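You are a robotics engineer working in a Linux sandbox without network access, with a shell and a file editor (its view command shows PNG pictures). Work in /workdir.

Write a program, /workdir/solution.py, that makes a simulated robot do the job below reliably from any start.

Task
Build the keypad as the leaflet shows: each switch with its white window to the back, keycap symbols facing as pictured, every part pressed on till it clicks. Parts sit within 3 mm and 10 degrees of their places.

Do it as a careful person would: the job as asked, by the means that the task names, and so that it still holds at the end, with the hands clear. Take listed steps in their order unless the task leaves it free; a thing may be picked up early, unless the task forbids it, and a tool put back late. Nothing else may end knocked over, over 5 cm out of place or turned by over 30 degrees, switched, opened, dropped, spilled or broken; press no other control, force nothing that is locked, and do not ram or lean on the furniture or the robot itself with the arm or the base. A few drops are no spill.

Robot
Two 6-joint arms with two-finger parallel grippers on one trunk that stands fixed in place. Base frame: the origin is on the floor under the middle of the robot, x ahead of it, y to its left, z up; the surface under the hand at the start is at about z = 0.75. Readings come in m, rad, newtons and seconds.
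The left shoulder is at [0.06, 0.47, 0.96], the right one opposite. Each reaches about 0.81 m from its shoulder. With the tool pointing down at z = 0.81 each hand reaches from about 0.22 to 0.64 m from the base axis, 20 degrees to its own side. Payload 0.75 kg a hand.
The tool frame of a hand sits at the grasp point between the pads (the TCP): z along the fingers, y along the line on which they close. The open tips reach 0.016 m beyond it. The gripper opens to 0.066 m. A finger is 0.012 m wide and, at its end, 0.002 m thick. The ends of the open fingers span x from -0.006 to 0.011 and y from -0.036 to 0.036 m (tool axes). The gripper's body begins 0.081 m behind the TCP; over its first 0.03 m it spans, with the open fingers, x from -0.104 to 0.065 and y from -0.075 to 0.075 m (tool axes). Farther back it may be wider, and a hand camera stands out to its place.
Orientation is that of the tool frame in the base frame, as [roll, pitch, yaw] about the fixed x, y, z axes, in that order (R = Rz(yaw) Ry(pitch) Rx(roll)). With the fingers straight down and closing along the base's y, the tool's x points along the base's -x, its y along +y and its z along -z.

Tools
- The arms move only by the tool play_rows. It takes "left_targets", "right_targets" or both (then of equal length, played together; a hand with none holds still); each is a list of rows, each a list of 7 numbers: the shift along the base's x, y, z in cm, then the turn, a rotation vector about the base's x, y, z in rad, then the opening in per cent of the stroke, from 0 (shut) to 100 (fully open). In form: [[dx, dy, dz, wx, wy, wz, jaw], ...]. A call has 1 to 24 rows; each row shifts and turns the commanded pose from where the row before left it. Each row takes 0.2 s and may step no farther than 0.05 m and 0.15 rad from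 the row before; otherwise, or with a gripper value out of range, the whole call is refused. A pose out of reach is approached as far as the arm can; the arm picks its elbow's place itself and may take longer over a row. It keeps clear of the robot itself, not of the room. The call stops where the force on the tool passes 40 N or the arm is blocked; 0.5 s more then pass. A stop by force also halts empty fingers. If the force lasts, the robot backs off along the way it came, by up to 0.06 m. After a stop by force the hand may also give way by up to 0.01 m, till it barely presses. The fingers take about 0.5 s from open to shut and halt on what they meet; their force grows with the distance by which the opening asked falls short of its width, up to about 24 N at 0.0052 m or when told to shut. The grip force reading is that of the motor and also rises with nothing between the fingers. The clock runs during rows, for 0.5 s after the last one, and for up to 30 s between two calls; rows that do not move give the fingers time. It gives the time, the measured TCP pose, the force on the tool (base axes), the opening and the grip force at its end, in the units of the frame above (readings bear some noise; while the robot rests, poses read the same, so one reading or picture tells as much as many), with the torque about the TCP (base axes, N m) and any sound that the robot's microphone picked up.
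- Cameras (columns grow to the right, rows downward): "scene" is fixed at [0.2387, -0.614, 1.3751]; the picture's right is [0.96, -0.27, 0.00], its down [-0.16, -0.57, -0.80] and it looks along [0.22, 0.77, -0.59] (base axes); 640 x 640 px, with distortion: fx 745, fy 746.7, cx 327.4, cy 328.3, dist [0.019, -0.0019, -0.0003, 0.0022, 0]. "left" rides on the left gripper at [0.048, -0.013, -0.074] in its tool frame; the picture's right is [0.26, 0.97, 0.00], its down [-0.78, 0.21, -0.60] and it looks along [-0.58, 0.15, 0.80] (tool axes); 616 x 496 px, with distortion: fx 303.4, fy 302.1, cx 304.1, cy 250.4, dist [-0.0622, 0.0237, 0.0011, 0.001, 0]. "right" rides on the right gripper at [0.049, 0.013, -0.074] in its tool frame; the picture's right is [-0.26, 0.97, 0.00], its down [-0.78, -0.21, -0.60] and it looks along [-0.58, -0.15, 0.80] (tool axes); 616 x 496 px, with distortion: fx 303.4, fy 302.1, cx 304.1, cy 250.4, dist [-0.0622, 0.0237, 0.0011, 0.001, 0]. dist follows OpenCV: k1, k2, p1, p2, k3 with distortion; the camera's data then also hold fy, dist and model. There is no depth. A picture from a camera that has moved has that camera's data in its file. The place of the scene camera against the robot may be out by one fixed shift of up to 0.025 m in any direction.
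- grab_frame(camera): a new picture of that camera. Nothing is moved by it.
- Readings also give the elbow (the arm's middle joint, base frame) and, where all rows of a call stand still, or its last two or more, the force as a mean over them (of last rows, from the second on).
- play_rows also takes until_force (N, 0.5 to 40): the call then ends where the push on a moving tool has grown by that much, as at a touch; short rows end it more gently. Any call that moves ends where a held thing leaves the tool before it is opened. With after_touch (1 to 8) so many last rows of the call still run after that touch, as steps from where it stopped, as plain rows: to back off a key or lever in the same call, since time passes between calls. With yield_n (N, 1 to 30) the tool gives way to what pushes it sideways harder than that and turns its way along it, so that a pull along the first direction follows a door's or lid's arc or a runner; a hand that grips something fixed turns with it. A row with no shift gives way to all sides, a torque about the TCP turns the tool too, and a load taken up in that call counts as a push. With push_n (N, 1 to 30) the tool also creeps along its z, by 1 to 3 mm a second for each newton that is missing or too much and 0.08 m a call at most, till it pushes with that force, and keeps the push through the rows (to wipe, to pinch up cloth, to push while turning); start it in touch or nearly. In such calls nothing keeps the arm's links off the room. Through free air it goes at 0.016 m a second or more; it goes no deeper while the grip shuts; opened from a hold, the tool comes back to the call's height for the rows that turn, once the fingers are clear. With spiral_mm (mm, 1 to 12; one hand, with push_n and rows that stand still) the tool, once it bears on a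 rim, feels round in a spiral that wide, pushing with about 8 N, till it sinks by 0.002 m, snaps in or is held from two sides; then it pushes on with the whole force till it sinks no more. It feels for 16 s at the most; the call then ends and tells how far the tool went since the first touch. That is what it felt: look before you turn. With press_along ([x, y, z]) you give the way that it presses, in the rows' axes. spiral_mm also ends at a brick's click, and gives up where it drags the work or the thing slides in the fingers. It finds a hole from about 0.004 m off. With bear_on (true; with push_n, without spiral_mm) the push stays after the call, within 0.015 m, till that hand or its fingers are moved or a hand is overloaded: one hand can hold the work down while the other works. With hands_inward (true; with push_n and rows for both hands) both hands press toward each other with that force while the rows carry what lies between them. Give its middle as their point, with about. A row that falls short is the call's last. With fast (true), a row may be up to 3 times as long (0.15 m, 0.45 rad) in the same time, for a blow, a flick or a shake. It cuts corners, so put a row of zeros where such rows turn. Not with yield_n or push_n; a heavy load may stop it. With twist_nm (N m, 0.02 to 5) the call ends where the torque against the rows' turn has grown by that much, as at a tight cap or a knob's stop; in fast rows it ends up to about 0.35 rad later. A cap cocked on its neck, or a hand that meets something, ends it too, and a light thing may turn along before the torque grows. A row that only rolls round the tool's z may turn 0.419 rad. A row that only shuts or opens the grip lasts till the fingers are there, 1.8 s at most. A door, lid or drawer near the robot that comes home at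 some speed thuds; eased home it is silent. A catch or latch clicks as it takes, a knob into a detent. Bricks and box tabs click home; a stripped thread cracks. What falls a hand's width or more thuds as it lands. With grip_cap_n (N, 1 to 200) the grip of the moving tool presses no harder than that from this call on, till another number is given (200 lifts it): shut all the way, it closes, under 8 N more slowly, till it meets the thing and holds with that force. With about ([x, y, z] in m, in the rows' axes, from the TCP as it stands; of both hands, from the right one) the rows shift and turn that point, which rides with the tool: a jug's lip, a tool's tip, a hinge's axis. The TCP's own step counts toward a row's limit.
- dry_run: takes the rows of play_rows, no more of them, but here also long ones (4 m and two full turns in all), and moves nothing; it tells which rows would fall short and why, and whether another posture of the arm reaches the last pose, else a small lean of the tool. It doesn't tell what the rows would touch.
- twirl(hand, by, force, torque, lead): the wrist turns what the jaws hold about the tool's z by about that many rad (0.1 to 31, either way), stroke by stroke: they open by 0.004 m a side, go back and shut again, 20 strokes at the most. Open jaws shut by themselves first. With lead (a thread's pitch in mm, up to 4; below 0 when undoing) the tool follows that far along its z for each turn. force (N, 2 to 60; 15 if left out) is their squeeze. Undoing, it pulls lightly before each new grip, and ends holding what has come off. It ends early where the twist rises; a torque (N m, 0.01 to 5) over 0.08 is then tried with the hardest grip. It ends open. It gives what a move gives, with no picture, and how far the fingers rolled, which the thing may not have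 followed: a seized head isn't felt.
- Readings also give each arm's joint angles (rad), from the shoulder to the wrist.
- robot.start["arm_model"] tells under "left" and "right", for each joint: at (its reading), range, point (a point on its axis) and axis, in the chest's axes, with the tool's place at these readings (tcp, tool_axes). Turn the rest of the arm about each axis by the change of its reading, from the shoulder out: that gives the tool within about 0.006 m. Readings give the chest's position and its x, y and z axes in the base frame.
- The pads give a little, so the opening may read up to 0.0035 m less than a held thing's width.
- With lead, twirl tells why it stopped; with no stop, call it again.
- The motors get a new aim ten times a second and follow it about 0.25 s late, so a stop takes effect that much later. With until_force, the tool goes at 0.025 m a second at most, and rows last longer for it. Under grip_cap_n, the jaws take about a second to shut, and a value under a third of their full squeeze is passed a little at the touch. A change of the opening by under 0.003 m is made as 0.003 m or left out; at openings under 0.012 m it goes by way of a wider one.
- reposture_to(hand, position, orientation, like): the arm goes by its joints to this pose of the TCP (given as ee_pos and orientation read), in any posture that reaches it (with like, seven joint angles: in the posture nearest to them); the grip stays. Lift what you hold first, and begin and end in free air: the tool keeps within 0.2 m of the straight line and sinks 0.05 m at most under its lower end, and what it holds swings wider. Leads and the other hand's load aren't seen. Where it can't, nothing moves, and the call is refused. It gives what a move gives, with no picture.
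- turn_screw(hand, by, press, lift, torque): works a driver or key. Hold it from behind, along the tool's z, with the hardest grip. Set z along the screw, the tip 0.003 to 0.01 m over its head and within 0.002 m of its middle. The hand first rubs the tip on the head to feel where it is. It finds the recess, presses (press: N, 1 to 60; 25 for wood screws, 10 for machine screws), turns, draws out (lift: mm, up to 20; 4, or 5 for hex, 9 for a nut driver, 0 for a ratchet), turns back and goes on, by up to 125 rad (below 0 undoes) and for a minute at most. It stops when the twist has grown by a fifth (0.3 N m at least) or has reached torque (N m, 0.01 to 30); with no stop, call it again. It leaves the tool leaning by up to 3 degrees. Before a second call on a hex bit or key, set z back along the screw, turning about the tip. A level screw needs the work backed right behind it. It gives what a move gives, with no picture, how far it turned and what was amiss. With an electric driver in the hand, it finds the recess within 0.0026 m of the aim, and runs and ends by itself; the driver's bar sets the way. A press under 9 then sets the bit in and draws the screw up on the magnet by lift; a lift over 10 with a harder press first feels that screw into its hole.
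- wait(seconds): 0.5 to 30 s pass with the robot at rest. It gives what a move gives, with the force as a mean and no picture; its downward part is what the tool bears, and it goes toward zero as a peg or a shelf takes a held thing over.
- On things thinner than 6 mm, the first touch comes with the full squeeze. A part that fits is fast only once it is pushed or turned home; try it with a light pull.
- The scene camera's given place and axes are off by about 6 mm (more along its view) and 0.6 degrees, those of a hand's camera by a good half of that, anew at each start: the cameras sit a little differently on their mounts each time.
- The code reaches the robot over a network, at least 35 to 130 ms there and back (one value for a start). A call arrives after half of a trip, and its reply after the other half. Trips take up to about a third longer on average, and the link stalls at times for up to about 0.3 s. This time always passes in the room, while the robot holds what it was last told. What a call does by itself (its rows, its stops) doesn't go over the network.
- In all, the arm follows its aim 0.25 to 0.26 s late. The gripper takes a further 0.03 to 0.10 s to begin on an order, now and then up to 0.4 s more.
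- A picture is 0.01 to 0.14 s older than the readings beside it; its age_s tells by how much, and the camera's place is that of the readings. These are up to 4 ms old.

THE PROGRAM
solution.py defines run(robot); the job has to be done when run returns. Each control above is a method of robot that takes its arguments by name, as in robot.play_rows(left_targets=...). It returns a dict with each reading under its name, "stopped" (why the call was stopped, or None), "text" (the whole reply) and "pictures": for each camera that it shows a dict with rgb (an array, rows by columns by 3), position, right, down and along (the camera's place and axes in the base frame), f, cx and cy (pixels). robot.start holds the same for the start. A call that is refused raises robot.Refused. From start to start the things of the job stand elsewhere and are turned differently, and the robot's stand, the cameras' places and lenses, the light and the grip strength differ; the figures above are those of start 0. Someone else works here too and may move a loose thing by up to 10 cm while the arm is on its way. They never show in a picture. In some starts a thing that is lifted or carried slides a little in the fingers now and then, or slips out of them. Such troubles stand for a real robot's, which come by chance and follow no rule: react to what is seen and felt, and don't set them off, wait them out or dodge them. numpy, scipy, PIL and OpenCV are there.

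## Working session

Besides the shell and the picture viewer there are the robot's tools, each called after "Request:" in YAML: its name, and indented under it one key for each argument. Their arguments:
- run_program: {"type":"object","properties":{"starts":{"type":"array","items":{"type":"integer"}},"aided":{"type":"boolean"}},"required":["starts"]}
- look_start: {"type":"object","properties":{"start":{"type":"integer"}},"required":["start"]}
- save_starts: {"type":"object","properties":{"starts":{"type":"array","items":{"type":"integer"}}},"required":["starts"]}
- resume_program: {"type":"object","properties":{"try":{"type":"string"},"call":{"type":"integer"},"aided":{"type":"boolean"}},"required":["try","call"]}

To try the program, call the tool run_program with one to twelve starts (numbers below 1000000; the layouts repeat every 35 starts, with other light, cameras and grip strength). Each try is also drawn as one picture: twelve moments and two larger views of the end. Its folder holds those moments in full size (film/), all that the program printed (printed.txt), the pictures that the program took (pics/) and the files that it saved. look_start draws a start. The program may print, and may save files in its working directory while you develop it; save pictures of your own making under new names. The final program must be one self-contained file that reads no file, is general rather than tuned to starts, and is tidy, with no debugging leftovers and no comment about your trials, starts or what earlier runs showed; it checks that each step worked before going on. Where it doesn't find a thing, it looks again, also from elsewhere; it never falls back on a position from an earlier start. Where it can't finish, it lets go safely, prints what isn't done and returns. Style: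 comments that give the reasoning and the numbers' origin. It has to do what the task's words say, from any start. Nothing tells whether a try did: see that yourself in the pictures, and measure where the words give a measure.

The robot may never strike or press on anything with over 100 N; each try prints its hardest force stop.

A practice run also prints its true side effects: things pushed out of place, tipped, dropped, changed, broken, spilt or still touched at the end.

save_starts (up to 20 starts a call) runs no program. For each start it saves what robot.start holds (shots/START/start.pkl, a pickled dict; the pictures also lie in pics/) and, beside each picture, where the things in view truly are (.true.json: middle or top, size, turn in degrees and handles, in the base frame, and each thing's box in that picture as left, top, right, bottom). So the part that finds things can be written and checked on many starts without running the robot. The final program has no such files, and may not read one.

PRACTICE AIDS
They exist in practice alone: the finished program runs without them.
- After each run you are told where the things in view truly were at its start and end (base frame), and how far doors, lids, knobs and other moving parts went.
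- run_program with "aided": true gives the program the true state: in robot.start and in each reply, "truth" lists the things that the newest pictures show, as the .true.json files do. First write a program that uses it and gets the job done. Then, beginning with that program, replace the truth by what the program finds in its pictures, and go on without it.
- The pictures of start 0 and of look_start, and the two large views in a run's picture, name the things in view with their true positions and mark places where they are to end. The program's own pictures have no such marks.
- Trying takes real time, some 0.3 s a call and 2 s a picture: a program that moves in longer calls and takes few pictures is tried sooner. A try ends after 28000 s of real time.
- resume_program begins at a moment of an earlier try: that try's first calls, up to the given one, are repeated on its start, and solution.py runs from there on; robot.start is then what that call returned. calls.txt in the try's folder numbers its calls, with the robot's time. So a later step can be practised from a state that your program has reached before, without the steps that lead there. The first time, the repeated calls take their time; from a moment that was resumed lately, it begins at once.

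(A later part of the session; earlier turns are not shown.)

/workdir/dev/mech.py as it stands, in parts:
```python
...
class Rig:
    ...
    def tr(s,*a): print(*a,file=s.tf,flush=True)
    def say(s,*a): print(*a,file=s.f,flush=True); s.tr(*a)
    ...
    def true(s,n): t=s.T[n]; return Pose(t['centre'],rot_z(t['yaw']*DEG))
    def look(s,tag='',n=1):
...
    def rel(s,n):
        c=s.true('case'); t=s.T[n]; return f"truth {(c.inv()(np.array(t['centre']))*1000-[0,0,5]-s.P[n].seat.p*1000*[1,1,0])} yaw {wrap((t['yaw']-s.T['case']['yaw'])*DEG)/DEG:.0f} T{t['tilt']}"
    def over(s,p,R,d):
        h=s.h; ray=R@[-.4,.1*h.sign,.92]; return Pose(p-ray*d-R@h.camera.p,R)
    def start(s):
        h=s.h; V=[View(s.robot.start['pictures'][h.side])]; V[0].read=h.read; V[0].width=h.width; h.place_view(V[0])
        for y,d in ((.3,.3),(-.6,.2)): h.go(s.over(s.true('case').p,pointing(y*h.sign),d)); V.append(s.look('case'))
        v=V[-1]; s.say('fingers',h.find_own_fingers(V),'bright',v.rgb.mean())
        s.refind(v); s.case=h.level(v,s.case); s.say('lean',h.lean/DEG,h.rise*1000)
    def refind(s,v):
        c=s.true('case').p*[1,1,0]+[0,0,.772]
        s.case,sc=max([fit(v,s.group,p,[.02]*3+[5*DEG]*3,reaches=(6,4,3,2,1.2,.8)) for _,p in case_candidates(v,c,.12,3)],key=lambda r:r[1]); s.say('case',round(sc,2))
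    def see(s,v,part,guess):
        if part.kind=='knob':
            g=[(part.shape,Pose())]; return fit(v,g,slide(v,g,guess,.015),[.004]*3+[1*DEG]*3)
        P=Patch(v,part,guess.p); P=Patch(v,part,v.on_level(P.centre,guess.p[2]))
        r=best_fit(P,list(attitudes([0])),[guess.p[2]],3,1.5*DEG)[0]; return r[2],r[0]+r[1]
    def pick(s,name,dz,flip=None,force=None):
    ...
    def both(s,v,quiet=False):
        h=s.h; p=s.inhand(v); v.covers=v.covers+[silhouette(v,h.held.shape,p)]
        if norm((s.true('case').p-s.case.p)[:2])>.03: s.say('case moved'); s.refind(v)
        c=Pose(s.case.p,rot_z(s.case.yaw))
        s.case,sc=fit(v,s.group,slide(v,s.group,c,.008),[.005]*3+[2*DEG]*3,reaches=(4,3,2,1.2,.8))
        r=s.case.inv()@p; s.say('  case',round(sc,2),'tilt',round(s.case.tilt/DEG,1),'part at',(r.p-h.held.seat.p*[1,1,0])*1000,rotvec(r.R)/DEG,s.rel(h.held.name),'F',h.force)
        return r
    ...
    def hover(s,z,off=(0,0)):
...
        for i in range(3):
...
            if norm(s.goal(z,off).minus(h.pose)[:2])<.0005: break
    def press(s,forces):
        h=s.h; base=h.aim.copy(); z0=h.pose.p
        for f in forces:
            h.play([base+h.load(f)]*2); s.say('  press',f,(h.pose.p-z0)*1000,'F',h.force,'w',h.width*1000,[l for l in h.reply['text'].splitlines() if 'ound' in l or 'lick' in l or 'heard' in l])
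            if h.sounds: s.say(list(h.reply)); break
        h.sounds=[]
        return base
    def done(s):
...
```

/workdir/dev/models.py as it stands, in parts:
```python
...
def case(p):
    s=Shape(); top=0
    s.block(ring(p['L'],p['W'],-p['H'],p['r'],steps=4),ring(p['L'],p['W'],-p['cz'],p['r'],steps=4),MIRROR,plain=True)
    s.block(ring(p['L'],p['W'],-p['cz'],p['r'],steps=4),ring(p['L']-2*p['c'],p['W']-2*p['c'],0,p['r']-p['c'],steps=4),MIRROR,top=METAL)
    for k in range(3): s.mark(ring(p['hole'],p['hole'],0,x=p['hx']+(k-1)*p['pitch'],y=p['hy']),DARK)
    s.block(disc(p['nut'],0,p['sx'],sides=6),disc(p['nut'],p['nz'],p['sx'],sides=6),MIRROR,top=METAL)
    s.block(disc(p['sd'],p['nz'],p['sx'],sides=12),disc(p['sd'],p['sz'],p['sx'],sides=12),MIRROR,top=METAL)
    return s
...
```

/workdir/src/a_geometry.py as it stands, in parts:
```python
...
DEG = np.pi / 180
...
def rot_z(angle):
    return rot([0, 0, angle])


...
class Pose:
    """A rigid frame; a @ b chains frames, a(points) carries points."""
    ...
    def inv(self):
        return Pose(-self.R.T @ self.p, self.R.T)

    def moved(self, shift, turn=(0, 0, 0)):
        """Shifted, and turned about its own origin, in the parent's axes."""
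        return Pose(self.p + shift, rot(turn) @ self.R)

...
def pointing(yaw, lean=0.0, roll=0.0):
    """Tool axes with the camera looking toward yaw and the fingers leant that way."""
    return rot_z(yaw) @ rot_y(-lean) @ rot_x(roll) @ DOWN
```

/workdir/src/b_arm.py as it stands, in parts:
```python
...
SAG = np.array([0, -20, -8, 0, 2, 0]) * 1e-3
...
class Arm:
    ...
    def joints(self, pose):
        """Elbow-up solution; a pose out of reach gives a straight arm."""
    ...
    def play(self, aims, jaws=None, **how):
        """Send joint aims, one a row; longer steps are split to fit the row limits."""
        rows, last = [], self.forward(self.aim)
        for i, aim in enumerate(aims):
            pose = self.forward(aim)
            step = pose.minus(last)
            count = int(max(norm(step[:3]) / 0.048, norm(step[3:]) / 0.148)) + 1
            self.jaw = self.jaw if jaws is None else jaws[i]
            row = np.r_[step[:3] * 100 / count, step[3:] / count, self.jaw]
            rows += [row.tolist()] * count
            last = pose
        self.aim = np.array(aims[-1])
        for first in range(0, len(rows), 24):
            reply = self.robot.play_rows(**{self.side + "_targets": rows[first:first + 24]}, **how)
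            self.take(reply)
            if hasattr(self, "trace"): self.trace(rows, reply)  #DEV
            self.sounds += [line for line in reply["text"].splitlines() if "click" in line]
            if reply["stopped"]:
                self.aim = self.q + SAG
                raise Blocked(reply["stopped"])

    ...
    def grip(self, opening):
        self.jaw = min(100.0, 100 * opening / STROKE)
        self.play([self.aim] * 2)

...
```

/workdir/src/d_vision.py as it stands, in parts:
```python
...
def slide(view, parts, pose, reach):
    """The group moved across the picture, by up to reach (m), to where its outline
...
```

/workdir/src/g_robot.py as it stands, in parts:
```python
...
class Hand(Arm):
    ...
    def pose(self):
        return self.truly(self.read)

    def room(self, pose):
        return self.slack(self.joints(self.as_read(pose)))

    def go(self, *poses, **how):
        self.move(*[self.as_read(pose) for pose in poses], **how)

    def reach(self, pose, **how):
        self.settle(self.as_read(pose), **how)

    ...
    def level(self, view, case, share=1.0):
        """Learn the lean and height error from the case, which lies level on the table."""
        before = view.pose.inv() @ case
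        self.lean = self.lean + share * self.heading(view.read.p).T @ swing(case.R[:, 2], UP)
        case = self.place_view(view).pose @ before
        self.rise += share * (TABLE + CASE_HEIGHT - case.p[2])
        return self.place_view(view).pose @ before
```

```bash
cd /workdir && cat dev/mech.py solution.py dev/findcase0.py dev/data.py dev/bundle.py dev/cam0.py dev/tile.py dev/lay.py; ls runs; ls runs/018_start163
```

```text
import sys; sys.path.insert(0,'/workdir/src'); sys.path.insert(0,'/workdir/dev')
from g_robot import *
from findcase0 import case_candidates
from data import overlay,label,tile
import pickle
np.set_printoptions(precision=1,suppress=True,linewidth=170)
def nm(n): return n.replace('key switch','switch').replace('keycap','cap').replace('volume ','').replace('keypad ','')
class Rig:
    def __init__(s,robot,side='left'):
        s.robot=robot; s.h=Hand(robot,side); s.T={}; s.note(robot.start['truth']); s.P={p.name:p for p in part_list()}
        s.group=[(CASE,Pose())]; s.ims=[]; s.log=[]; s.f=open('out.txt','w'); s.tf=open('trace.txt','w'); s.verbose()
    def verbose(s): h=s.h; h.trace=lambda rows,r: s.tr('   #',len(rows),np.sum(rows,0)[:3]*10,'->',h.pose.p*1000,'F',h.force,'w',round(h.width*1000,1),'aim-q',(h.aim-h.q)*1000,(r['stopped'] or '')[:60])
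    def tr(s,*a): print(*a,file=s.tf,flush=True)
    def say(s,*a): print(*a,file=s.f,flush=True); s.tr(*a)
    def note(s,t): s.T.update({nm(x['name']):x for x in t})
    def true(s,n): t=s.T[n]; return Pose(t['centre'],rot_z(t['yaw']*DEG))
    def look(s,tag='',n=1):
        v=s.h.look(n); s.note(v.truth); s.log.append(dict(v.picture,tag=tag,truth=v.truth,width=v.width,cam=s.h.side,campose=v.pose,hand=v.hand)); return v
    def rel(s,n):
        c=s.true('case'); t=s.T[n]; return f"truth {(c.inv()(np.array(t['centre']))*1000-[0,0,5]-s.P[n].seat.p*1000*[1,1,0])} yaw {wrap((t['yaw']-s.T['case']['yaw'])*DEG)/DEG:.0f} T{t['tilt']}"
    def over(s,p,R,d):
        h=s.h; ray=R@[-.4,.1*h.sign,.92]; return Pose(p-ray*d-R@h.camera.p,R)
    def start(s):
        h=s.h; V=[View(s.robot.start['pictures'][h.side])]; V[0].read=h.read; V[0].width=h.width; h.place_view(V[0])
        for y,d in ((.3,.3),(-.6,.2)): h.go(s.over(s.true('case').p,pointing(y*h.sign),d)); V.append(s.look('case'))
        v=V[-1]; s.say('fingers',h.find_own_fingers(V),'bright',v.rgb.mean())
        s.refind(v); s.case=h.level(v,s.case); s.say('lean',h.lean/DEG,h.rise*1000)
    def refind(s,v):
        c=s.true('case').p*[1,1,0]+[0,0,.772]
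        s.case,sc=max([fit(v,s.group,p,[.02]*3+[5*DEG]*3,reaches=(6,4,3,2,1.2,.8)) for _,p in case_candidates(v,c,.12,3)],key=lambda r:r[1]); s.say('case',round(sc,2))
    def see(s,v,part,guess):
        if part.kind=='knob':
            g=[(part.shape,Pose())]; return fit(v,g,slide(v,g,guess,.015),[.004]*3+[1*DEG]*3)
        P=Patch(v,part,guess.p); P=Patch(v,part,v.on_level(P.centre,guess.p[2]))
        r=best_fit(P,list(attitudes([0])),[guess.p[2]],3,1.5*DEG)[0]; return r[2],r[0]+r[1]
    def pick(s,name,dz,flip=None,force=None):
        h=s.h; part=s.P[name]
        # the hand's yaw at the case
        if flip is None: flip=max((0,np.pi),key=lambda f:-abs(h.joints(Pose(s.case.p,pointing(s.case.yaw+f)))[5]))
        s.flip=flip; G=Pose([0,0,dz*MM],pointing(flip)); pose=s.true(name)
        if part.kind=='knob': pose.R=rot_z(-.6*h.sign-flip)
        h.go(Pose(np.r_[h.pose.p[:2],max(h.pose.p[2],.81)],h.pose.R),(pose@G).moved([0,0,.05]),jaw=.036)
        for up in (.03,.012):
            v=s.look(name)
            if norm(s.true(name).p-pose.p)>.02:
                pose=Pose(s.true(name).p,s.true(name).R if part.kind!='knob' else pose.R); h.go((pose@G).moved([0,0,.05])); v=s.look(name)
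            p,sc=s.see(v,part,pose); pose=Pose(p.p,rot_z(p.yaw)); s.say(name,'seen',round(sc,2),(p.p-s.true(name).p)*1000,round(p.tilt/DEG,1))
            if up>.02: h.go((pose@G).moved([0,0,.012]),stride=.01)
        floor=s.true(name).p[2]-part.half_height
        h.go(Pose(np.r_[pose.p[:2],floor+.007],(pose@G).R),stride=.006)
        try: h.go(Pose(np.r_[pose.p[:2],floor-.010],(pose@G).R),stride=.0015,free=False,until_force=6)
        except Blocked: pass
        z=h.pose.p[2]+part.half_height
        s.say(' touch',round((h.pose.p[2]-floor)*1000,1),'vision dz',round((pose.p[2]-z)*1000,1),h.force,(h.pose.minus(pose@G)*1000))
        pose.p=v.on_level(v.project(pose.p),z)
        h.go(pose@G,stride=.004); h.reach(pose@G,within=.0005); s.say(' at',(h.pose.p-(pose@G).p)*1000)
        h.held,h.held_at=part,h.pose.inv()@pose; h.held_at=Pose(h.held_at.p*[1,0,1],G.R.T)
        h.jaw=0; h.play([h.aim]*2,grip_cap_n=force or 200); h.grip(0); s.say(' width',h.width*1000); v=s.look('grip'); s.inhand(v)
        h.go(h.pose.moved([0,0,.045])); s.say(' width',h.width*1000)
    def inhand(s,v):
        h=s.h; g=[(h.held.shape,Pose())]; near=[v.covers[1 if h.sign>0 else 0]]
        p,sc=fit(v,g,v.hand@h.held_at,[.002,.0004,.001,5*DEG,4*DEG,1.5*DEG],covers=near,axes=v.hand.R,reaches=(4,3,2,1.2,.8)); h.held_at=v.hand.inv()@p
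        s.say(' in hand',round(sc,2),h.held_at.p*1000,rotvec(h.held_at.R@pointing(s.flip))/DEG)
        s.ims.append(label(overlay(v,[(h.held.shape,p)],3,55,covers=near),h.held.name)); return p
    def both(s,v,quiet=False):
        h=s.h; p=s.inhand(v); v.covers=v.covers+[silhouette(v,h.held.shape,p)]
        if norm((s.true('case').p-s.case.p)[:2])>.03: s.say('case moved'); s.refind(v)
        c=Pose(s.case.p,rot_z(s.case.yaw))
        s.case,sc=fit(v,s.group,slide(v,s.group,c,.008),[.005]*3+[2*DEG]*3,reaches=(4,3,2,1.2,.8))
        r=s.case.inv()@p; s.say('  case',round(sc,2),'tilt',round(s.case.tilt/DEG,1),'part at',(r.p-h.held.seat.p*[1,1,0])*1000,rotvec(r.R)/DEG,s.rel(h.held.name),'F',h.force)
        return r
    def goal(s,z,off=(0,0)):
        h=s.h; seat=Pose(h.held.seat.p*[1,1,0]+[off[0]*MM,off[1]*MM,z*MM])
        return s.case@seat@h.held_at.inv()
    def hover(s,z,off=(0,0)):
        h=s.h; h.go(s.goal(z+8,off)); s.both(s.look('hover',2))
        for i in range(3):
            g=s.goal(z,off); h.go(g,stride=.008); h.reach(g,within=.0005); r=s.both(s.look('hover',2))
            if norm(s.goal(z,off).minus(h.pose)[:2])<.0005: break
    def press(s,forces):
        h=s.h; base=h.aim.copy(); z0=h.pose.p
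        for f in forces:
            h.play([base+h.load(f)]*2); s.say('  press',f,(h.pose.p-z0)*1000,'F',h.force,'w',h.width*1000,[l for l in h.reply['text'].splitlines() if 'ound' in l or 'lick' in l or 'heard' in l])
            if h.sounds: s.say(list(h.reply)); break
        h.sounds=[]
        return base
    def done(s):
        s.ims and cv2.imwrite('ims.png',tile(s.ims,6)); pickle.dump(s.log,open('log.pkl','wb'))
import sys; sys.path.insert(0,'/workdir/dev')
from mech import *
def run(robot):
    r=Rig(robot); h=r.h
    try:
        r.start()
        for name,dz,hov,seat in [('blue switch',-2.5,11,3.5),('orange switch',-2.5,11,3.5),('yellow cap',-3,17,13),('knob',-2,22,15)]:
            r.pick(name,dz); r.hover(hov)
            try: h.go(r.goal(seat-4),stride=.0015,free=False,until_force=5)
            except Blocked as e: pass
            x=r.both(r.look('down',2))
            h.grip(.026); h.go(h.pose.moved([0,0,.025])); v=r.look('released'); r.say('RELEASED',r.rel(name))
            part=r.P[name]; top=r.case@Pose(part.seat.p*[1,1,0]+[0,0,.002+part.seat.p[2]+part.half_height],pointing(r.flip))
            h.grip(0); h.go(top.moved([0,0,.008])); h.reach(top.moved([0,0,.008]))
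            try: h.go(top.moved([0,0,-.01]),stride=.0015,free=False,until_force=5)
            except Blocked as e: pass
            r.say(' tips at',(r.case.inv()@h.pose).p*1000-part.seat.p*[1000,0,0],h.sounds)
            try: r.press([4,8,12,16,20,24])
            except Blocked as e: r.say(e)
            h.play([h.q+SAG]); h.go(h.pose.moved([0,0,.03]),jaw=.04); v=r.look('after'); r.say('AFTER',r.rel(name))
            p,sc=r.see(v,part,r.case@part.seat); x=r.case.inv()@p; r.say(' seen',sc,x.p*1000)
            r.group.append((part.shape,part.seat))
    except Blocked as e: r.say(e)
    finally: r.done()
from e_hand import *
def case_candidates(view,centre,half,count=4):
    cell=1.5*MM
    plan=Plan(view,centre,half,cell)
    im=np.log(plan.image+12)
    gx=cv2.Sobel(im,-1,0,1,ksize=3)/8; gy=cv2.Sobel(im,-1,1,0,ksize=3)/8
    xx,yy,xy=(gx*gx).sum(2),(gy*gy).sum(2),(gx*gy).sum(2)
    e=xx+yy+.05**2
    F=[cv2.GaussianBlur((f/e*plan.seen).astype('f'),(0,0),1.3) for f in (xx-yy,2*xy)]
    pts=[]
    for r,w in [(ring(119,53,0),1)]+[(ring(14,14,0,x=x),2.5) for x in (-38,-19,0)]:
        for a,b in zip(r,np.roll(r,1,0)):
            n=int(norm(a-b)); t=(np.arange(n)+.5)/n
            pts+= [(*(a+k*(b-a))[:2],w*(1 if a[0]==b[0] else -1)) for k in t]
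    pts=np.array(pts); out=[]
    for yaw in np.arange(0,360,5)*DEG:
        c=np.round(pts[:,:2]@rot_z(yaw)[:2,:2].T*MM/cell).astype(int)+46
        K=np.zeros((93,93),'f'); np.add.at(K,(c[:,0],c[:,1]),pts[:,2]); K/=np.abs(pts[:,2]).sum()
        out.append(cv2.filter2D(F[0]*np.cos(2*yaw).astype('f')+F[1]*np.sin(2*yaw).astype('f'),-1,K,borderType=cv2.BORDER_CONSTANT))
    out=np.array(out); res=[]
    for _ in range(count):
        k,i,j=np.unravel_index(out.argmax(),out.shape)
        res.append((out[k,i,j],Pose(plan.place([i,j]),rot_z(k*5*DEG))))
        out[np.arange(k-3,k+4)%72,max(i-6,0):i+7,max(j-6,0):j+7]=-1
    return res
import sys; sys.path.insert(0,'/workdir/src'); sys.path.insert(0,'/workdir/dev')
import pickle,glob,numpy as np,cv2
from tile import tile
np.set_printoptions(precision=1,suppress=True,linewidth=170)
def logs(pat):
    out={}
    for f in sorted(glob.glob(f'/workdir/runs/{pat}/log.pkl')):
        out[f.split('/')[-2]]=pickle.load(open(f,'rb'))
    return out
def tr(d,name): return next((t for t in d['truth'] if t['name']==name),None)
def show(ims,n,f='/tmp/m.png'): cv2.imwrite(f,tile(ims,n))
def label(im,t): im=np.ascontiguousarray(im); cv2.putText(im,t,(2,11),0,0.4,(0,255,255),1); return im
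from d_vision import *
def overlay(view,items,zoom=3,half=None,gam=.7,covers=None,pts=None):
    o,s=window(view,items,10)
    if half: o=(o+s//2-half); s=np.array([2*half,2*half])
    M=np.array([[zoom,0,(0.5-o[0])*zoom-.5],[0,zoom,(0.5-o[1])*zoom-.5]],float)
    im=cv2.warpAffine(view.rgb[:,:,::-1].astype('f'),M,tuple(int(v) for v in s*zoom),flags=cv2.INTER_CUBIC)
    im=(255*np.clip(im/max(np.percentile(im,99.7),1),0,1)**gam).astype('uint8')
    line=Outline(view,items,view.covers if covers is None else covers)
    for u in (view.project(line.points)-o+.5)*zoom-.5:
        cv2.circle(im,(int(u[0]*16),int(u[1]*16)),9 if zoom<4 else 14,(255,255,0),-1,cv2.LINE_AA,4)
    return im
from data import *
def bundle(obs,P,free,rounds=4,reaches=(1.5,1,.8),sig=3.,verbose=True,minscore=.3):
    """obs: dicts view,build(P)->parts,pose,spread,prior,covers"""
    P=dict(P)
    for it in range(rounds):
        A=np.eye(len(free))/sig**2; b=np.zeros(len(free)); sc=[]; rs=[]
        for o in obs:
            parts=o['build'](P); v=o['view']
            o['pose'],o['score']=fit(v,parts,o['pose'],o['spread'],o.get('prior'),reaches,o.get('covers'))
            sc.append(o['score'])
            if o['score']<minscore: continue
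            line,target,w,J,stiff=fit.last; a,bb,t=line.ends
            def res(Q):
                C=np.vstack([(o['pose']@pl)(s.points) for s,pl in o['build'](Q)])
                return ((target-v.project(C[a]+t[:,None]*(C[bb]-C[a])))*line.normals).sum(1)
            r=res(P); K=np.array([(r-res({**P,k:P[k]+.05}))/.05 for k in free]).T
            rs.append(np.sqrt(np.average(r**2,weights=w)))
            H=np.linalg.inv((J.T*w)@J+stiff); KJ=(K.T*w)@J
            g=J.T@(w*r)+(stiff@o['prior'].minus(o['pose']) if o.get('prior') else 0)
            A+=(K.T*w)@K-KJ@H@KJ.T; b+=K.T@(w*r)-KJ@H@g
        d=np.linalg.solve(A,b)
        for k,x in zip(free,d): P[k]=round(float(P[k]+x),3)
        if verbose: print(f'score {np.median(sc):.2f} n {len(rs)}/{len(sc)} rms {np.median(rs):.2f}',' '.join(f'{k}={P[k]:.2f}' for k in free))
    if verbose: print('sd',' '.join(f'{k}={x:.2f}' for k,x in zip(free,np.sqrt(np.diag(np.linalg.inv(A))))))
    return P
import numpy as np,cv2
def proj(d,P):
    R=np.array([d['right'],d['down'],d['along']]);X=(np.atleast_2d(P)-d['position'])@R.T
    K=np.array([[d['f'],0,d['cx']],[0,d['fy'],d['cy']],[0,0,1]])
    return cv2.projectPoints(X,np.zeros(3),np.zeros(3),K,np.array(d['dist'],float))[0][:,0]
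def crop(rgb,u,w,sc,gam=1.):
    im=cv2.getRectSubPix(rgb[:,:,::-1].astype('f'),(w,w),(float(round(u[0]))-.5*(w%2==0),float(round(u[1]))-.5*(w%2==0)))
    im=cv2.resize(im,None,fx=sc,fy=sc,interpolation=cv2.INTER_CUBIC)
    return (255*np.clip(im/np.percentile(im,99.7),0,1)**gam).astype('uint8')
import sys,cv2,numpy as np
def tile(ims,n):
    h=max(i.shape[0] for i in ims); w=max(i.shape[1] for i in ims)
    ims=[cv2.copyMakeBorder(i,0,h-i.shape[0],0,w-i.shape[1],0) for i in ims]
    while len(ims)%n: ims.append(ims[0]*0)
    return np.vstack([np.hstack(ims[i:i+n]) for i in range(0,len(ims),n)])
if __name__=='__main__':
    n=int(sys.argv[1]); sc=float(sys.argv[2]); ims=[]
    for f in sys.argv[3:]:
        im=cv2.imread(f); im=cv2.resize(im,None,fx=sc,fy=sc,interpolation=cv2.INTER_AREA if sc<1 else cv2.INTER_CUBIC)
        cv2.putText(im,f.split('/')[-1][:-4],(3,14),0,0.5,(0,255,255),1); ims.append(im)
    cv2.imwrite('/tmp/m.png',tile(ims,n))
import json,pickle
def truth(s):
    d={}
    for c in ['scene','left','right']:
        for t in json.load(open(f'/workdir/shots/{s}/pics/000_{c}.true.json'))['things']:
            d.setdefault(t['name'],t)
    return d
if __name__=='__main__':
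  for s in range(35):
    d=truth(s)
    out=[]
    for n,t in d.items():
        if any(k in n for k in ['key','switch','volume']):
            sh=n.replace('key switch','SW').replace('keycap','cap').replace('keypad ','').replace('volume ','')
            out.append(f"{sh}({t['centre'][0]*1000:.0f},{t['centre'][1]*1000:.0f},{t['centre'][2]*1000:.0f};{t['yaw']:.0f}"+(f" T{t['tilt']}" if t['tilt'] else '')+")")
    print(s,' '.join(sorted(out,key=lambda x:(0 if x.startswith('case') else 1 if 'SW' in x else 3 if 'rack' in x else 2))))
003_start21
004_start10
005_start10
005_start16
005_start25
005_start45
006_start16
007_start19
008_start10
008_start25
009_start10
010_start10
011_start11
011_start18
011_start21
011_start22
011_start25
011_start27
011_start32
011_start34
011_start35
011_start36
011_start8
011_start9
012_start23
013_start58
013_start93
014_start93
015_start93
016_start93
017_start10
017_start128
017_start163
018_start163
calls.txt
film
film.png
ims.png
log.pkl
out.txt
pics
printed.txt
solution.py
trace.txt
```

```bash
cd /workdir && python dev/lay.py
```

```text
0 case(423,95,767;-49) blue SW(516,27,759;-1) orange SW(544,165,759;-64) purple SW(410,323,759;172) yellow cap(615,-129,755;49) green cap(439,238,755;171 T180) red cap(304,-143,755;27) knob(529,219,767;104) switch rack(531,249,755;-96) cap rack(499,-70,755;-90)
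1 case(427,90,767;-56) blue SW(315,241,759;41) orange SW(311,6,759;63) purple SW(318,354,759;168) yellow cap(549,-26,755;-25) green cap(508,235,760;-83 T41) red cap(467,-149,755;-68) knob(360,244,767;172) switch rack(429,241,755;-105) cap rack(449,-70,755;-90)
2 case(386,39,767;-29) blue SW(442,139,759;-34) orange SW(563,86,759;-84) purple SW(309,120,759;135) yellow cap(531,-108,755;-158) green cap(461,192,764;49) red cap(426,-102,764;68) knob(488,66,758;27) cap rack(404,-106,755;-67) switch rack(467,243,755;-58)
3 case(430,60,767;125) blue SW(274,317,759;-54) orange SW(296,163,759;126) purple SW(509,263,759;-46) yellow cap(469,-146,755;144) green cap(512,111,755;172) red cap(305,43,755;108) knob(408,156,758;39) switch rack(399,250,755;-90) cap rack(399,-70,755;-90)
4 case(476,43,767;-66) blue SW(557,-49,759;-50) orange SW(386,129,759;112) purple SW(429,310,759;142) yellow cap(400,27,755;-107) green cap(598,-20,755;106) red cap(371,-101,755;-82) knob(557,96,758;47) cap rack(499,-120,755;-90) switch rack(499,200,755;-90)
5 case(491,-114,767;-17) blue SW(400,135,759;17) orange SW(618,-82,759;81) purple SW(360,-139,759;100) yellow cap(338,-102,755;36) green cap(290,-10,755;-145) red cap(510,-38,755;-178) knob(350,-229,758;-2) switch rack(499,50,755;-90) cap rack(499,-270,755;-90)
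6 case(432,68,767;71) blue SW(562,142,759;41) orange SW(348,42,759;-42) purple SW(546,319,759;-31) yellow cap(581,-113,755;-151) green cap(306,-21,755;167) red cap(564,-42,755;-100) knob(538,43,758;-92) cap rack(449,-120,755;-90) switch rack(449,200,755;-90)
7 case(444,88,767;-19) blue SW(279,114,759;-115) orange SW(237,126,759;78) purple SW(494,231,759;-40) yellow cap(430,-105,764;-121) green cap(347,119,755;22) red cap(477,-19,764;112) knob(288,53,758;-121) cap rack(434,-56,755;-82)
8 case(482,19,767;-56) blue SW(460,-89,759;22) orange SW(336,247,759;-166) purple SW(470,257,758;-15 T79) yellow cap(508,-159,764;62) green cap(372,-92,755;-93) red cap(497,-246,755;-167) knob(548,-85,758;118) cap rack(449,-170,755;-90) switch rack(482,196,755;-95)
9 case(509,140,767;-90) blue SW(589,7,759;91) orange SW(578,194,759;-173) purple SW(616,58,759;-38) yellow cap(389,106,755;157) green cap(609,114,755;125) red cap(386,-68,760;48 T53) knob(604,-73,758;93) cap rack(451,-6,755;-83) switch rack(499,300,755;-90)
10 case(459,40,767;-90) blue SW(400,116,759;-114) orange SW(348,117,759;-79) purple SW(452,292,759;-18) yellow cap(562,143,755;-61) green cap(388,42,755;15) red cap(273,-10,755;132) knob(549,15,758;11) cap rack(449,-120,755;-90) switch rack(449,200,755;-90)
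11 case(379,77,767;-112) blue SW(450,281,759;-142) orange SW(498,168,759;-173) purple SW(281,81,759;-7) yellow cap(270,-104,755;26) green cap(397,293,764;5) red cap(348,-134,762;40 T46) knob(357,-64,767;178) cap rack(395,-84,755;-96)
12 case(412,95,767;126) blue SW(485,338,759;-172) orange SW(392,-14,759;-151) purple SW(609,58,759;-116) yellow cap(327,-74,755;-91) green cap(506,158,755;162) red cap(485,-146,755;159) knob(588,158,758;-150) cap rack(499,-70,755;-90)
13 case(341,94,767;175) blue SW(483,-21,759;-136) orange SW(556,152,759;138) purple SW(446,2,759;153) yellow cap(361,-180,755;163) green cap(354,-80,755;3) red cap(548,-70,755;14) knob(280,-71,758;41) switch rack(449,200,755;-90) cap rack(449,-120,755;-90)
14 case(386,155,767;128) blue SW(300,222,759;-85) orange SW(504,50,759;14) purple SW(477,193,759;-73) yellow cap(369,61,755;-60) green cap(476,130,755;-56) red cap(490,4,764;-56) knob(321,-6,758;3) cap rack(487,-43,755;-94) switch rack(449,300,755;-90)
15 case(544,140,767;156) blue SW(423,143,759;-171) orange SW(377,198,759;4) purple SW(516,394,759;-151) yellow cap(384,25,755;-153) green cap(317,-11,755;-36) red cap(293,-81,755;-74) knob(581,268,767;-88) switch rack(531,280,755;-93) cap rack(499,-70,755;-90)
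16 case(459,140,767;-90) blue SW(524,63,759;76) orange SW(295,28,759;25) purple SW(542,363,759;-170) yellow cap(353,64,755;-125) green cap(293,204,755;-118) red cap(381,206,755;52) knob(327,134,758;12) switch rack(449,300,755;-90) cap rack(449,-20,755;-90)
17 case(368,-29,767;-43) blue SW(277,85,759;98) orange SW(351,197,759;-114) purple SW(496,265,759;9) yellow cap(549,-183,755;-92) green cap(561,-37,755;4) red cap(562,-110,755;175) knob(416,-195,767;128) cap rack(397,-179,755;-101) switch rack(449,150,755;-90)
18 case(464,10,767;15) blue SW(562,53,759;12) orange SW(303,97,759;-133) purple SW(347,178,759;79) yellow cap(371,-154,755;-58) green cap(621,-170,755;31) red cap(391,86,755;26) knob(395,131,762;-162 T33) cap rack(499,-170,755;-90) switch rack(473,142,755;-90)
19 case(433,52,767;14) blue SW(330,67,759;49) orange SW(527,143,759;-29) purple SW(382,166,759;-29) yellow cap(294,24,755;-90) green cap(296,-125,755;-11) red cap(532,-98,755;-114) knob(518,-43,758;52) cap rack(399,-70,755;-90) switch rack(399,250,755;-90)
20 case(499,-175,767;-8) blue SW(495,41,759;76) orange SW(367,331,759;138) purple SW(406,59,759;172) yellow cap(487,-59,764;130) green cap(363,65,755;39) red cap(435,112,755;151) knob(201,64,758;49) switch rack(399,250,755;-90) cap rack(421,-58,755;-87)
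21 case(405,78,767;128) blue SW(411,195,758;167 T92) orange SW(505,88,759;53) purple SW(469,180,759;30) yellow cap(441,-74,764;114) green cap(596,97,755;-177) red cap(539,-59,764;-170) knob(310,-8,758;-13) switch rack(443,276,755;-91) cap rack(499,-59,755;-90)
22 case(402,34,767;120) blue SW(299,-40,759;148) orange SW(435,309,759;83) purple SW(497,30,759;-77) yellow cap(376,-162,761;-145 T39) green cap(562,81,755;66) red cap(559,-142,755;8) knob(466,193,767;-146) cap rack(450,-126,755;-91) switch rack(436,179,755;-94)
23 case(439,67,767;149) blue SW(293,303,759;-11) orange SW(492,164,759;-137) purple SW(445,338,759;-66) yellow cap(403,229,764;-99) green cap(263,266,755;164) red cap(317,73,755;-141) knob(284,163,758;-63) switch rack(399,250,755;-90) cap rack(399,-70,755;-90)
24 case(483,-71,767;80) blue SW(540,-204,759;59) orange SW(514,33,759;-38) purple SW(323,-43,759;-65) yellow cap(346,5,755;127) green cap(491,-221,764;103) red cap(402,120,764;118) knob(380,-76,758;-91) switch rack(448,128,755;-107) cap rack(429,-241,755;-85)
25 case(459,-60,767;-90) blue SW(356,-101,759;9) orange SW(428,224,759;-112) purple SW(523,-24,759;132) yellow cap(541,-95,755;78) green cap(269,-294,755;-17) red cap(551,-274,755;83) knob(308,3,758;-175) switch rack(449,100,755;-90) cap rack(449,-220,755;-90)
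26 case(468,79,767;28) blue SW(327,179,759;-160) orange SW(569,341,759;-103) purple SW(363,138,759;143) yellow cap(590,100,755;-98) green cap(598,-86,755;72) red cap(288,-13,755;96) knob(350,-1,758;95) switch rack(499,250,755;-90) cap rack(499,-70,755;-90)
27 case(507,-224,767;9) blue SW(365,-38,759;13) orange SW(322,144,759;85) purple SW(471,112,759;-34) yellow cap(639,-122,755;158) green cap(449,49,755;48) red cap(412,102,755;38) knob(447,-28,758;-44) switch rack(449,200,755;-90) cap rack(449,-120,755;-90)
28 case(350,-52,767;144) blue SW(363,-152,759;153) orange SW(312,90,759;-21) purple SW(543,-55,759;59) yellow cap(447,-106,755;-47) green cap(606,-274,755;-20) red cap(547,-157,755;-57) knob(330,-209,758;-100) switch rack(449,100,755;-90) cap rack(449,-220,755;-90)
29 case(419,61,767;76) blue SW(313,44,759;99) orange SW(324,133,759;-20) purple SW(272,18,759;144) yellow cap(502,120,755;115) green cap(417,241,764;69) red cap(361,173,755;-45) knob(266,-68,758;-122) cap rack(399,-70,755;-90) switch rack(395,267,755;-83)
30 case(477,79,767;5) blue SW(276,97,759;-140) orange SW(358,9,759;-108) purple SW(404,-50,759;-101) yellow cap(456,-23,755;5) green cap(371,88,755;129) red cap(318,210,755;133) knob(402,-137,767;145) cap rack(425,-149,755;-95) switch rack(449,200,755;-90)
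31 case(426,-15,767;176) blue SW(333,271,759;-162) orange SW(302,196,759;103) purple SW(522,-34,759;-44) yellow cap(518,40,755;110) green cap(537,-106,755;106) red cap(411,-159,764;-30) knob(436,74,758;51) cap rack(386,-134,755;-97)
32 case(468,122,767;-13) blue SW(316,218,759;146) orange SW(600,282,759;163) purple SW(364,59,759;178) yellow cap(495,-23,755;136) green cap(616,165,755;114) red cap(313,-79,764;-157) knob(435,211,767;-60) cap rack(376,-63,755;-72) switch rack(499,250,755;-90)
33 case(451,174,767;-54) blue SW(572,164,759;-156) orange SW(361,117,759;-102) purple SW(445,82,759;131) yellow cap(305,119,755;-8) green cap(626,-73,755;-61) red cap(555,-41,755;-42) knob(555,104,758;-127) cap rack(449,-20,755;-90) switch rack(449,300,755;-90)
34 case(387,-28,767;-45) blue SW(318,75,759;-139) orange SW(548,149,759;161) purple SW(490,7,759;103) yellow cap(530,16,755;-140) green cap(282,-2,755;-61) red cap(482,-55,755;-160) knob(370,-172,762;-50 T32) cap rack(449,-220,755;-90) switch rack(449,100,755;-90)
```

View /workdir/start0/pics/000_scene.png

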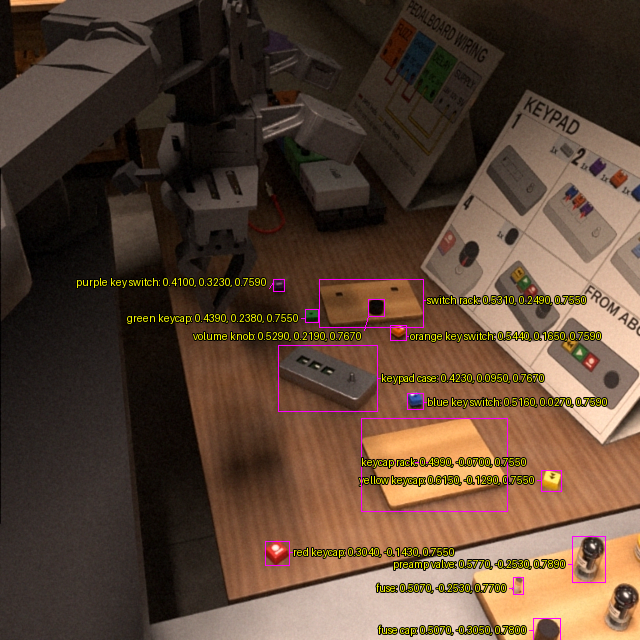

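```bash
cd /workdir && sed -n 1,75p runs/018_start163/trace.txt | cut -c1-200
```

```text
   # 10 [  16.9 -259.3  -54. ] -> [394.5  48.3 952.6] F [-7.9 26.3 -0.9] w 66.1 aim-q [ 54.9  -6.5 -16.    7.6  -9.5  29.6] 
   # 7 [ 16.1  34.  -89.2] -> [391.2  63.8 863.8] F [ 1.1 -2.1  3.5] w 66.1 aim-q [-43.8 -23.8  17.1  -5.1 -11.8 -33.1] 
fingers 0.9750793937010842 bright 83.129
case 0.7
lean [-0.3 -1.5  0. ] -0.6513640057990155
   # 22 [-101.8  238.1  -57.4] -> [290.3 296.8 805.5] F [ 5.3 -4.8 -3.5] w 36.1 aim-q [-35.3 -28.3 -14.9  15.   29.7 -32.5] 
blue switch seen 1.7 [1.5 3.5 1.8] 0.1
   # 4 [  1.3  11.2 -42.8] -> [291.6 307.8 766.8] F [-0.3 -1.4  3.1] w 36.1 aim-q [ -5.3 -15.1  -8.6  -0.7   7.4   7. ] 
blue switch seen 1.6 [1.  3.9 1.2] 0.1
   # 2 [ 4.1 -2.7 -9.8] -> [293.3 307.7 755.7] F [-3.1  1.3  2.9] w 36.1 aim-q [ -3.9 -10.3 -11.    3.6   1.9  -4.5] 
   # 11 [ -0.2  -0.9 -16.6] -> [294.3 306.7 749.9] F [0.1 0.3 1.3] w 36.1 aim-q [ -0.3  26.9  -6.9  -1.  -36.1  -0.3] stopped in row 7 (left hand): the force on the tool changed 
 touch -0.1 vision dz 1.3 [0.1 0.3 1.3] [ 0.4 -0.2 -7.8 -0.1  0.7 -0.1]
   # 2 [-2.3 -0.2  9.5] -> [292.5 308.7 756.2] F [ 6.1 -2.7 -5.7] w 36.1 aim-q [  5.8 -33.   -4.6   2.9   1.1  -1.9] 
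   # 1 [ 2.8 -3.  -2.9] -> [292.9 308.2 756.3] F [-4.   4.3  2.3] w 36.1 aim-q [  5.8 -15.7 -16.1   4.7  -1.3  -8. ] 
   # 1 [ 0.  -0.3 -0.3] -> [292.5 307.6 756.2] F [-4.   3.8  1.3] w 36.1 aim-q [  3.3 -14.7 -16.4   3.    0.3  -6.4] 
   # 1 [1.2 0.7 0.5] -> [292.7 307.4 756.2] F [-5.1  3.4  3.1] w 36.1 aim-q [ -2.  -15.8 -17.    4.4   3.3  -5. ] 
   # 1 [ 0.   0.8 -0.6] -> [292.8 307.2 756.3] F [-4.8  2.4  2.1] w 36.1 aim-q [ -4.2 -13.8 -15.3   4.1   3.4  -1.3] 
 at [-0.5  0.3 -0.1]
   # 2 [0. 0. 0.] -> [292.6 306.6 756.6] F [-5.8  2.5  3. ] w 14.4 aim-q [ -3.6 -14.1 -12.4  -2.9  -0.4   4.8] 
   # 2 [0. 0. 0.] -> [292.8 306.5 756.7] F [-5.4  3.3  2.4] w 14.4 aim-q [ -3.5 -14.2 -11.6  -2.9  -1.2   4.9] 
 width 14.4
 in hand 0.48 [ 0.4 -0.1 -3. ] [ 3.7 -0.  -0.3]
   # 2 [ 0.4 -2.1 51.5] -> [291.5 306.3 802.3] F [-0.9  1.3 -5.2] w 14.4 aim-q [  0.4 -29.6 -16.8  -5.5   2.6   3.5] 
 width 14.4
   # 21 [ 175.8 -259.7  -18.4] -> [467.9  51.1 780.8] F [-12.9  15.3   0.6] w 14.4 aim-q [   4.9   48.1 -147.3   -3.1   82.8    6.4] 
 in hand 0.62 [ 0.7 -0.1 -3.2] [ 4.6 -0.7 -0.3]
  case 0.7 tilt 1.5 part at [ 5.   2.7 13. ] [ 0.3 -0.5  0. ] truth [ 5.1  2.4 13. ] yaw 0 T1 F [-12.9  15.3   0.6]
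   # 1 [ 9.4  3.1 -0.9] -> [472.5  48.  780. ] F [-14.8  14.    1.4] w 14.4 aim-q [ -7.2  -5.2 -12.9  -5.5   6.9  -6.8] 
   # 1 [-0.4  2.1 -0.3] -> [472.1  49.1 780.1] F [-8.1  7.4  1.5] w 14.4 aim-q [ -6.6 -14.    3.6  -5.1  -2.9  -5.5] 
   # 1 [ 2.9 -1.7 11.3] -> [474.2  50.6 777.9] F [ 15.8 -16.1  -4.2] w 14.4 aim-q [ -4.2 -30.5 -12.1   0.4  11.   -4.8] 
   # 1 [ -4.5  -0.9 -11.2] -> [473.9  51.5 778.4] F [-8.3  9.8  0.9] w 14.4 aim-q [  0.6  -5.  -19.7   6.2   7.3  -4.7] 
   # 1 [ 0.6 -0.5  2.4] -> [474.1  51.  782.5] F [-13.5  15.1   1.9] w 14.4 aim-q [ -0.5 -14.7   7.    5.6 -15.   -5.2] 
 in hand 0.65 [ 1.  -0.2 -3.7] [ 4.9 -0.8 -0.3]
  case 0.71 tilt 1.4 part at [ 0.4 -0.6 14.6] [-0.2  0.2  0.1] truth [-0.  -0.7 14. ] yaw 0 T1 F [-13.5  15.1   1.9]
   # 1 [ 0.3  1.  -6.4] -> [472.8  50.4 776. ] F [-11.5  12.4   2.7] w 14.4 aim-q [ -2.3  -0.3 -35.3  -1.8  19.4  -6.5] 
   # 1 [ 0.9 -0.4  3.5] -> [473.8  49.7 779.3] F [-13.4  14.5   1.9] w 14.4 aim-q [ -0.7 -11.9  -1.1  -4.7  -3.   -2.6] 
   # 1 [ 0.8 -1.2 11.2] -> [474.4  49.7 780.3] F [ 10.6 -12.   -2.8] w 14.4 aim-q [ -0.1 -34.5   5.4  -1.8  -2.5   0.3] 
   # 1 [-1.1  1.4 -5.4] -> [472.7  51.2 777.2] F [-0.9  0.1 -1.6] w 14.4 aim-q [ -0.9 -26.8  -6.6  -0.8  -0.5  -1.1] 
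   # 1 [ 1.9 -1.1  1.6] -> [474.5  49.8 779.6] F [-3.6  2.8 -1.6] w 14.4 aim-q [ -1.  -23.3  -7.8  -0.7   0.8  -1.2] 
 in hand 0.65 [ 0.9 -0.3 -3.7] [ 5.2 -0.8 -0.3]
  case 0.7 tilt 1.6 part at [-0.5  0.5 11.6] [ 0.3  0.1 -0. ] truth [-0.5  0.1 11. ] yaw 0 T1 F [-3.6  2.8 -1.6]
   # 1 [-2.1 -0.3  2.7] -> [474.5  50.1 779.2] F [ 12.3 -12.9  -2.2] w 14.4 aim-q [  3.3 -41.   15.   -3.7  -8.    4. ] 
   # 1 [-0.7  1.  -1.3] -> [472.7  53.  774.3] F [ 16.5 -17.3  -3.6] w 14.4 aim-q [  2.8 -26.2 -31.4  -0.4  15.6   2.2] 
   # 1 [-0.3 -0.5 -7.4] -> [473.6  52.4 777. ] F [-5.2  7.2  0.6] w 14.4 aim-q [  2.4  -1.5 -29.7   3.5  10.9  -0.3] 
   # 1 [ 0.7 -1.6  2.4] -> [475.6  49.5 783.2] F [-11.9  13.4   1.5] w 14.4 aim-q [  2.2 -20.4  29.1   1.9 -21.4   0.8] 
   # 1 [0.2 0.1 7.2] -> [474.3  51.4 775.5] F [ 16.2 -16.1  -3.3] w 14.4 aim-q [  2.5 -38.3  -2.9   0.6   4.6   1.8] 
 in hand 0.6 [ 1.2 -0.3 -3.9] [ 5.4 -0.4  0. ]
  case 0.69 tilt 1.6 part at [ 0.6 -0.6  7.9] [ 0.2 -0.4 -0.4] truth [-0.  -0.7  7. ] yaw 0 T1 F [ 16.2 -16.1  -3.3]
   # 6 [ -1.4  -0.7 -13.9] -> [474.2  50.2 771.7] F [ 13.4 -14.3   0.9] w 14.4 aim-q [  4.9 -11.6 -16.9  -5.4   5.5  13. ] stopped in row 4 (left hand): the force on the tool changed 
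 in hand 0.71 [ 0.9 -0.2 -3.6] [ 5.4 -1.4  0.1]
  case 0.74 tilt 1.5 part at [0.2 0.6 4.2] [ 1.1  0.8 -0.9] truth [-0.5  0.1  4. ] yaw 0 T1 F [ 13.4 -14.3   0.9]
   # 2 [0. 0. 0.] -> [474.5  49.4 772. ] F [ 13.1 -13.6   1.5] w 25.5 aim-q [  0.3 -22.2  -2.   -2.4   0.9   0.6] 
   # 1 [ 1.6 -2.2 35.3] -> [475.1  48.7 796.8] F [ 13.6 -14.2  -3.2] w 25.5 aim-q [ -0.1 -29.7 -22.1   0.6  14.2  -6.9] 
RELEASED truth [-0.  -0.7  2. ] yaw 0 T0
   # 2 [0. 0. 0.] -> [476.2  48.3 800.3] F [  9.9 -10.9  -1.9] w 0.0 aim-q [ -0.4 -28.6 -11.    3.8   3.2  -5.2] 
   # 1 [-0.3  6.  -9.3] -> [473.2  50.9 790.5] F [ 16.5 -16.8  -4.8] w 0.0 aim-q [ -7.6 -36.7   3.3   9.8  -3.2 -16.6] 
   # 12 [ -3.9   1.4 -33.9] -> [472.1  52.1 792.8] F [-14.7  14.9   0.6] w 0.0 aim-q [ -3.1  16.8  18.8   5.2 -51.3 -10.2] stopped in row 1 (left hand): the force on the tool changed 
 tips at [ 1.3 -0.2 21.8] []
   # 2 [ -2.2   2.2 -10.9] -> [471.3  53.4 784.2] F [-4.4  5.5  0.7] w 0.0 aim-q [ -0.5 -14.5 -11.3   3.2  11.8  -1. ] 
  press 4 [-0.8  1.3 -8.6] F [-4.4  5.5  0.7] w 0.0 []
   # 2 [ -2.3   2.4 -10.8] -> [471.3  53.5 782.5] F [-10.9  11.3   7.1] w 0.0 aim-q [-0.2 -2.3 -4.9  2.8 11.2 -0.6] 
  press 8 [ -0.8   1.4 -10.3] F [-10.9  11.3   7.1] w 0.0 []
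   # 2 [ -2.5   2.5 -10.7] -> [471.4  53.4 781.3] F [-6.1  7.6 13.3] w 0.0 aim-q [-0.2 12.  -0.8  2.8 12.7 -0.6] 
  press 12 [ -0.7   1.3 -11.5] F [-6.1  7.6 13.3] w 0.0 ['heard: snap']
   # 2 [ -2.6   2.6 -10.7] -> [471.6  53.5 781.2] F [-9.1 10.1 20.5] w 0.0 aim-q [-0.1 22.5 14.6  3.   3.7 -0.4] 
  press 16 [ -0.5   1.4 -11.6] F [-9.1 10.1 20.5] w 0.0 []
   # 2 [ -2.7   2.8 -10.6] -> [471.7  53.5 781.1] F [-8.3  8.4 27.6] w 0.0 aim-q [ 0.3 44.3  7.6  2.8 12.1 -0.1] 
  press 20 [ -0.4   1.4 -11.7] F [-8.3  8.4 27.6] w 0.0 []
   # 2 [ -2.9   2.9 -10.5] -> [471.9  53.5 781.1] F [ 2.  -1.3 34.6] w 0.0 aim-q [-0.2 57.  18.8  4.5  6.6 -0.8] 
  press 24 [ -0.2   1.4 -11.7] F [ 2.  -1.3 34.6] w 0.0 []
   # 2 [ 15.3 -14.4  52.5] -> [472.2  52.6 781.4] F [-14.2  15.6   2.8] w 0.0 aim-q [ -0.2 -20.5  -6.   -1.2   3.9   1.9] 
   # 2 [ 1.4 -1.9 40.2] -> [471.9  53.4 803.5] F [-0.8  0.4 -5.1] w 39.9 aim-q [  0.4 -52.4  -3.1   0.6   1.6  -2.3] 
AFTER truth [-0.  -0.7  1. ] yaw 0 T0
 seen 1.6186428649504991 [-37.1   1.1   3.3]
   # 11 [ 20.7 117.5  -3.4] -> [492.9 163.5 809.3] F [ 13.6 -10.5  -3.2] w 36.1 aim-q [-10.4 -35.8  12.4  16.  -15.3   0.7] 
```

```bash
cd /workdir && python - <<'E'
import re
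s=open('src/b_arm.py').read()
s=s.replace('''self.sounds += [line for line in reply["text"].splitlines() if "click" in line]''','''self.sounds += [line for line in reply["text"].splitlines() if line.startswith("heard")]''')
open('src/b_arm.py','w').write(s)
E
cat >> dev/mech.py <<'E'
    def carry_case(s,xy,yaw):
        h=s.h; flip=max((0,np.pi),key=lambda f:min(h.room(Pose(s.case.p,pointing(s.case.yaw+f))),h.room(Pose([*xy,.78],pointing(yaw+f))))-.01*abs(h.joints(Pose(s.case.p,pointing(s.case.yaw+f)))[5]))
        G=Pose([0,0,-.013],pointing(flip)); c=Pose(s.case.p,rot_z(s.case.yaw))
        h.go((c@G).moved([0,0,.05]),jaw=.066); h.go((c@G).moved([0,0,.03]),stride=.01); v=s.look('case')
        c,sc=fit(v,s.group,slide(v,s.group,c,.008),[.005]*3+[2*DEG]*3,reaches=(4,3,2,1.2,.8)); c=Pose(c.p,rot_z(c.yaw)); s.say('case',sc,c.p*1000)
        h.go((c@G).moved([0,0,.016]),stride=.01); h.go(c@G,stride=.006); h.grip(0); s.say('case width',h.width*1000)
        goal=Pose([*xy,c.p[2]],rot_z(yaw))
        h.go(h.pose.moved([0,0,.035]),(goal@G).moved([0,0,.035]),stride=.02); s.say('carry',h.pose.p*1000,h.force,h.width*1000)
        h.go((goal@G).moved([0,0,.01]),stride=.01); h.go((goal@G).moved([0,0,-.002]),stride=.004,free=False); h.grip(.066); h.go(h.pose.moved([0,0,.06]))
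        h.go(s.over(goal.p,pointing(yaw+flip),.17)); v=s.look('case'); s.refind(v); s.say('tilt',s.case.tilt/DEG,s.case.p*1000); s.case=h.level(v,s.case); s.say('lean',h.lean/DEG,h.rise*1000,s.true('case').p,s.T['case']['yaw'])
    def spiral(s,push,mm):
        h=s.h; p0=h.pose.p; t0=h.reply['t']
        try: h.play([h.aim]*2,push_n=push,spiral_mm=mm,press_along=[0,0,-1])
        except Blocked as e: pass
        s.say('  spiral',round(h.reply['t']-t0,1),'s',s.case.R.T@(h.pose.p-p0)*1000,'F',h.force,h.sounds,h.reply['stopped'])
        s.tr(h.reply['text']); h.aim=h.q+SAG
E
cat > solution.py <<'E'
import sys; sys.path.insert(0,'/workdir/dev')
from mech import *
def run(robot):
    r=Rig(robot); h=r.h
    try:
        r.start(); r.carry_case((.33,-.01),180*DEG)
        for name,dz,hov,off in [('blue switch',-2.5,12,(1.5,0)),('orange switch',-2.5,12,(0,1.5)),('yellow cap',-3,19,(1,1)),('green cap',-3,19,(0,0))]:
            r.pick(name,dz); r.hover(hov,off); h.sounds=[]
            r.spiral(12,3)
            x=r.both(r.look('down',2))
            h.grip(.026); h.go(h.pose.moved([0,0,.025])); v=r.look('released'); r.say('RELEASED',r.rel(name))
            part=r.P[name]
            if not h.sounds:
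                top=r.case@Pose(part.seat.p*[1,1,0]+[0,0,.002+part.seat.p[2]+part.half_height],pointing(r.flip))
                h.grip(0); h.go(top.moved([0,0,.005])); h.reach(top.moved([0,0,.003])); h.go(top.moved([0,0,-.003]),stride=.003,free=False)
                r.say(' tips at',(r.case.inv()@h.pose).p*1000-part.seat.p*[1000,0,0],h.sounds)
                try: r.press([4,8,12,16,20])
                except Blocked as e: r.say(e)
                h.play([h.q+SAG]); h.go(h.pose.moved([0,0,.03]),jaw=.04); v=r.look('after'); r.say('AFTER',r.rel(name))
            p,sc=r.see(v,part,r.case@part.seat); x=r.case.inv()@p; r.say(' seen',sc,x.p*1000)
            r.group.append((part.shape,part.seat))
    except Blocked as e: r.say(e)
    finally: r.done()
E
```

```text
(no output)
```

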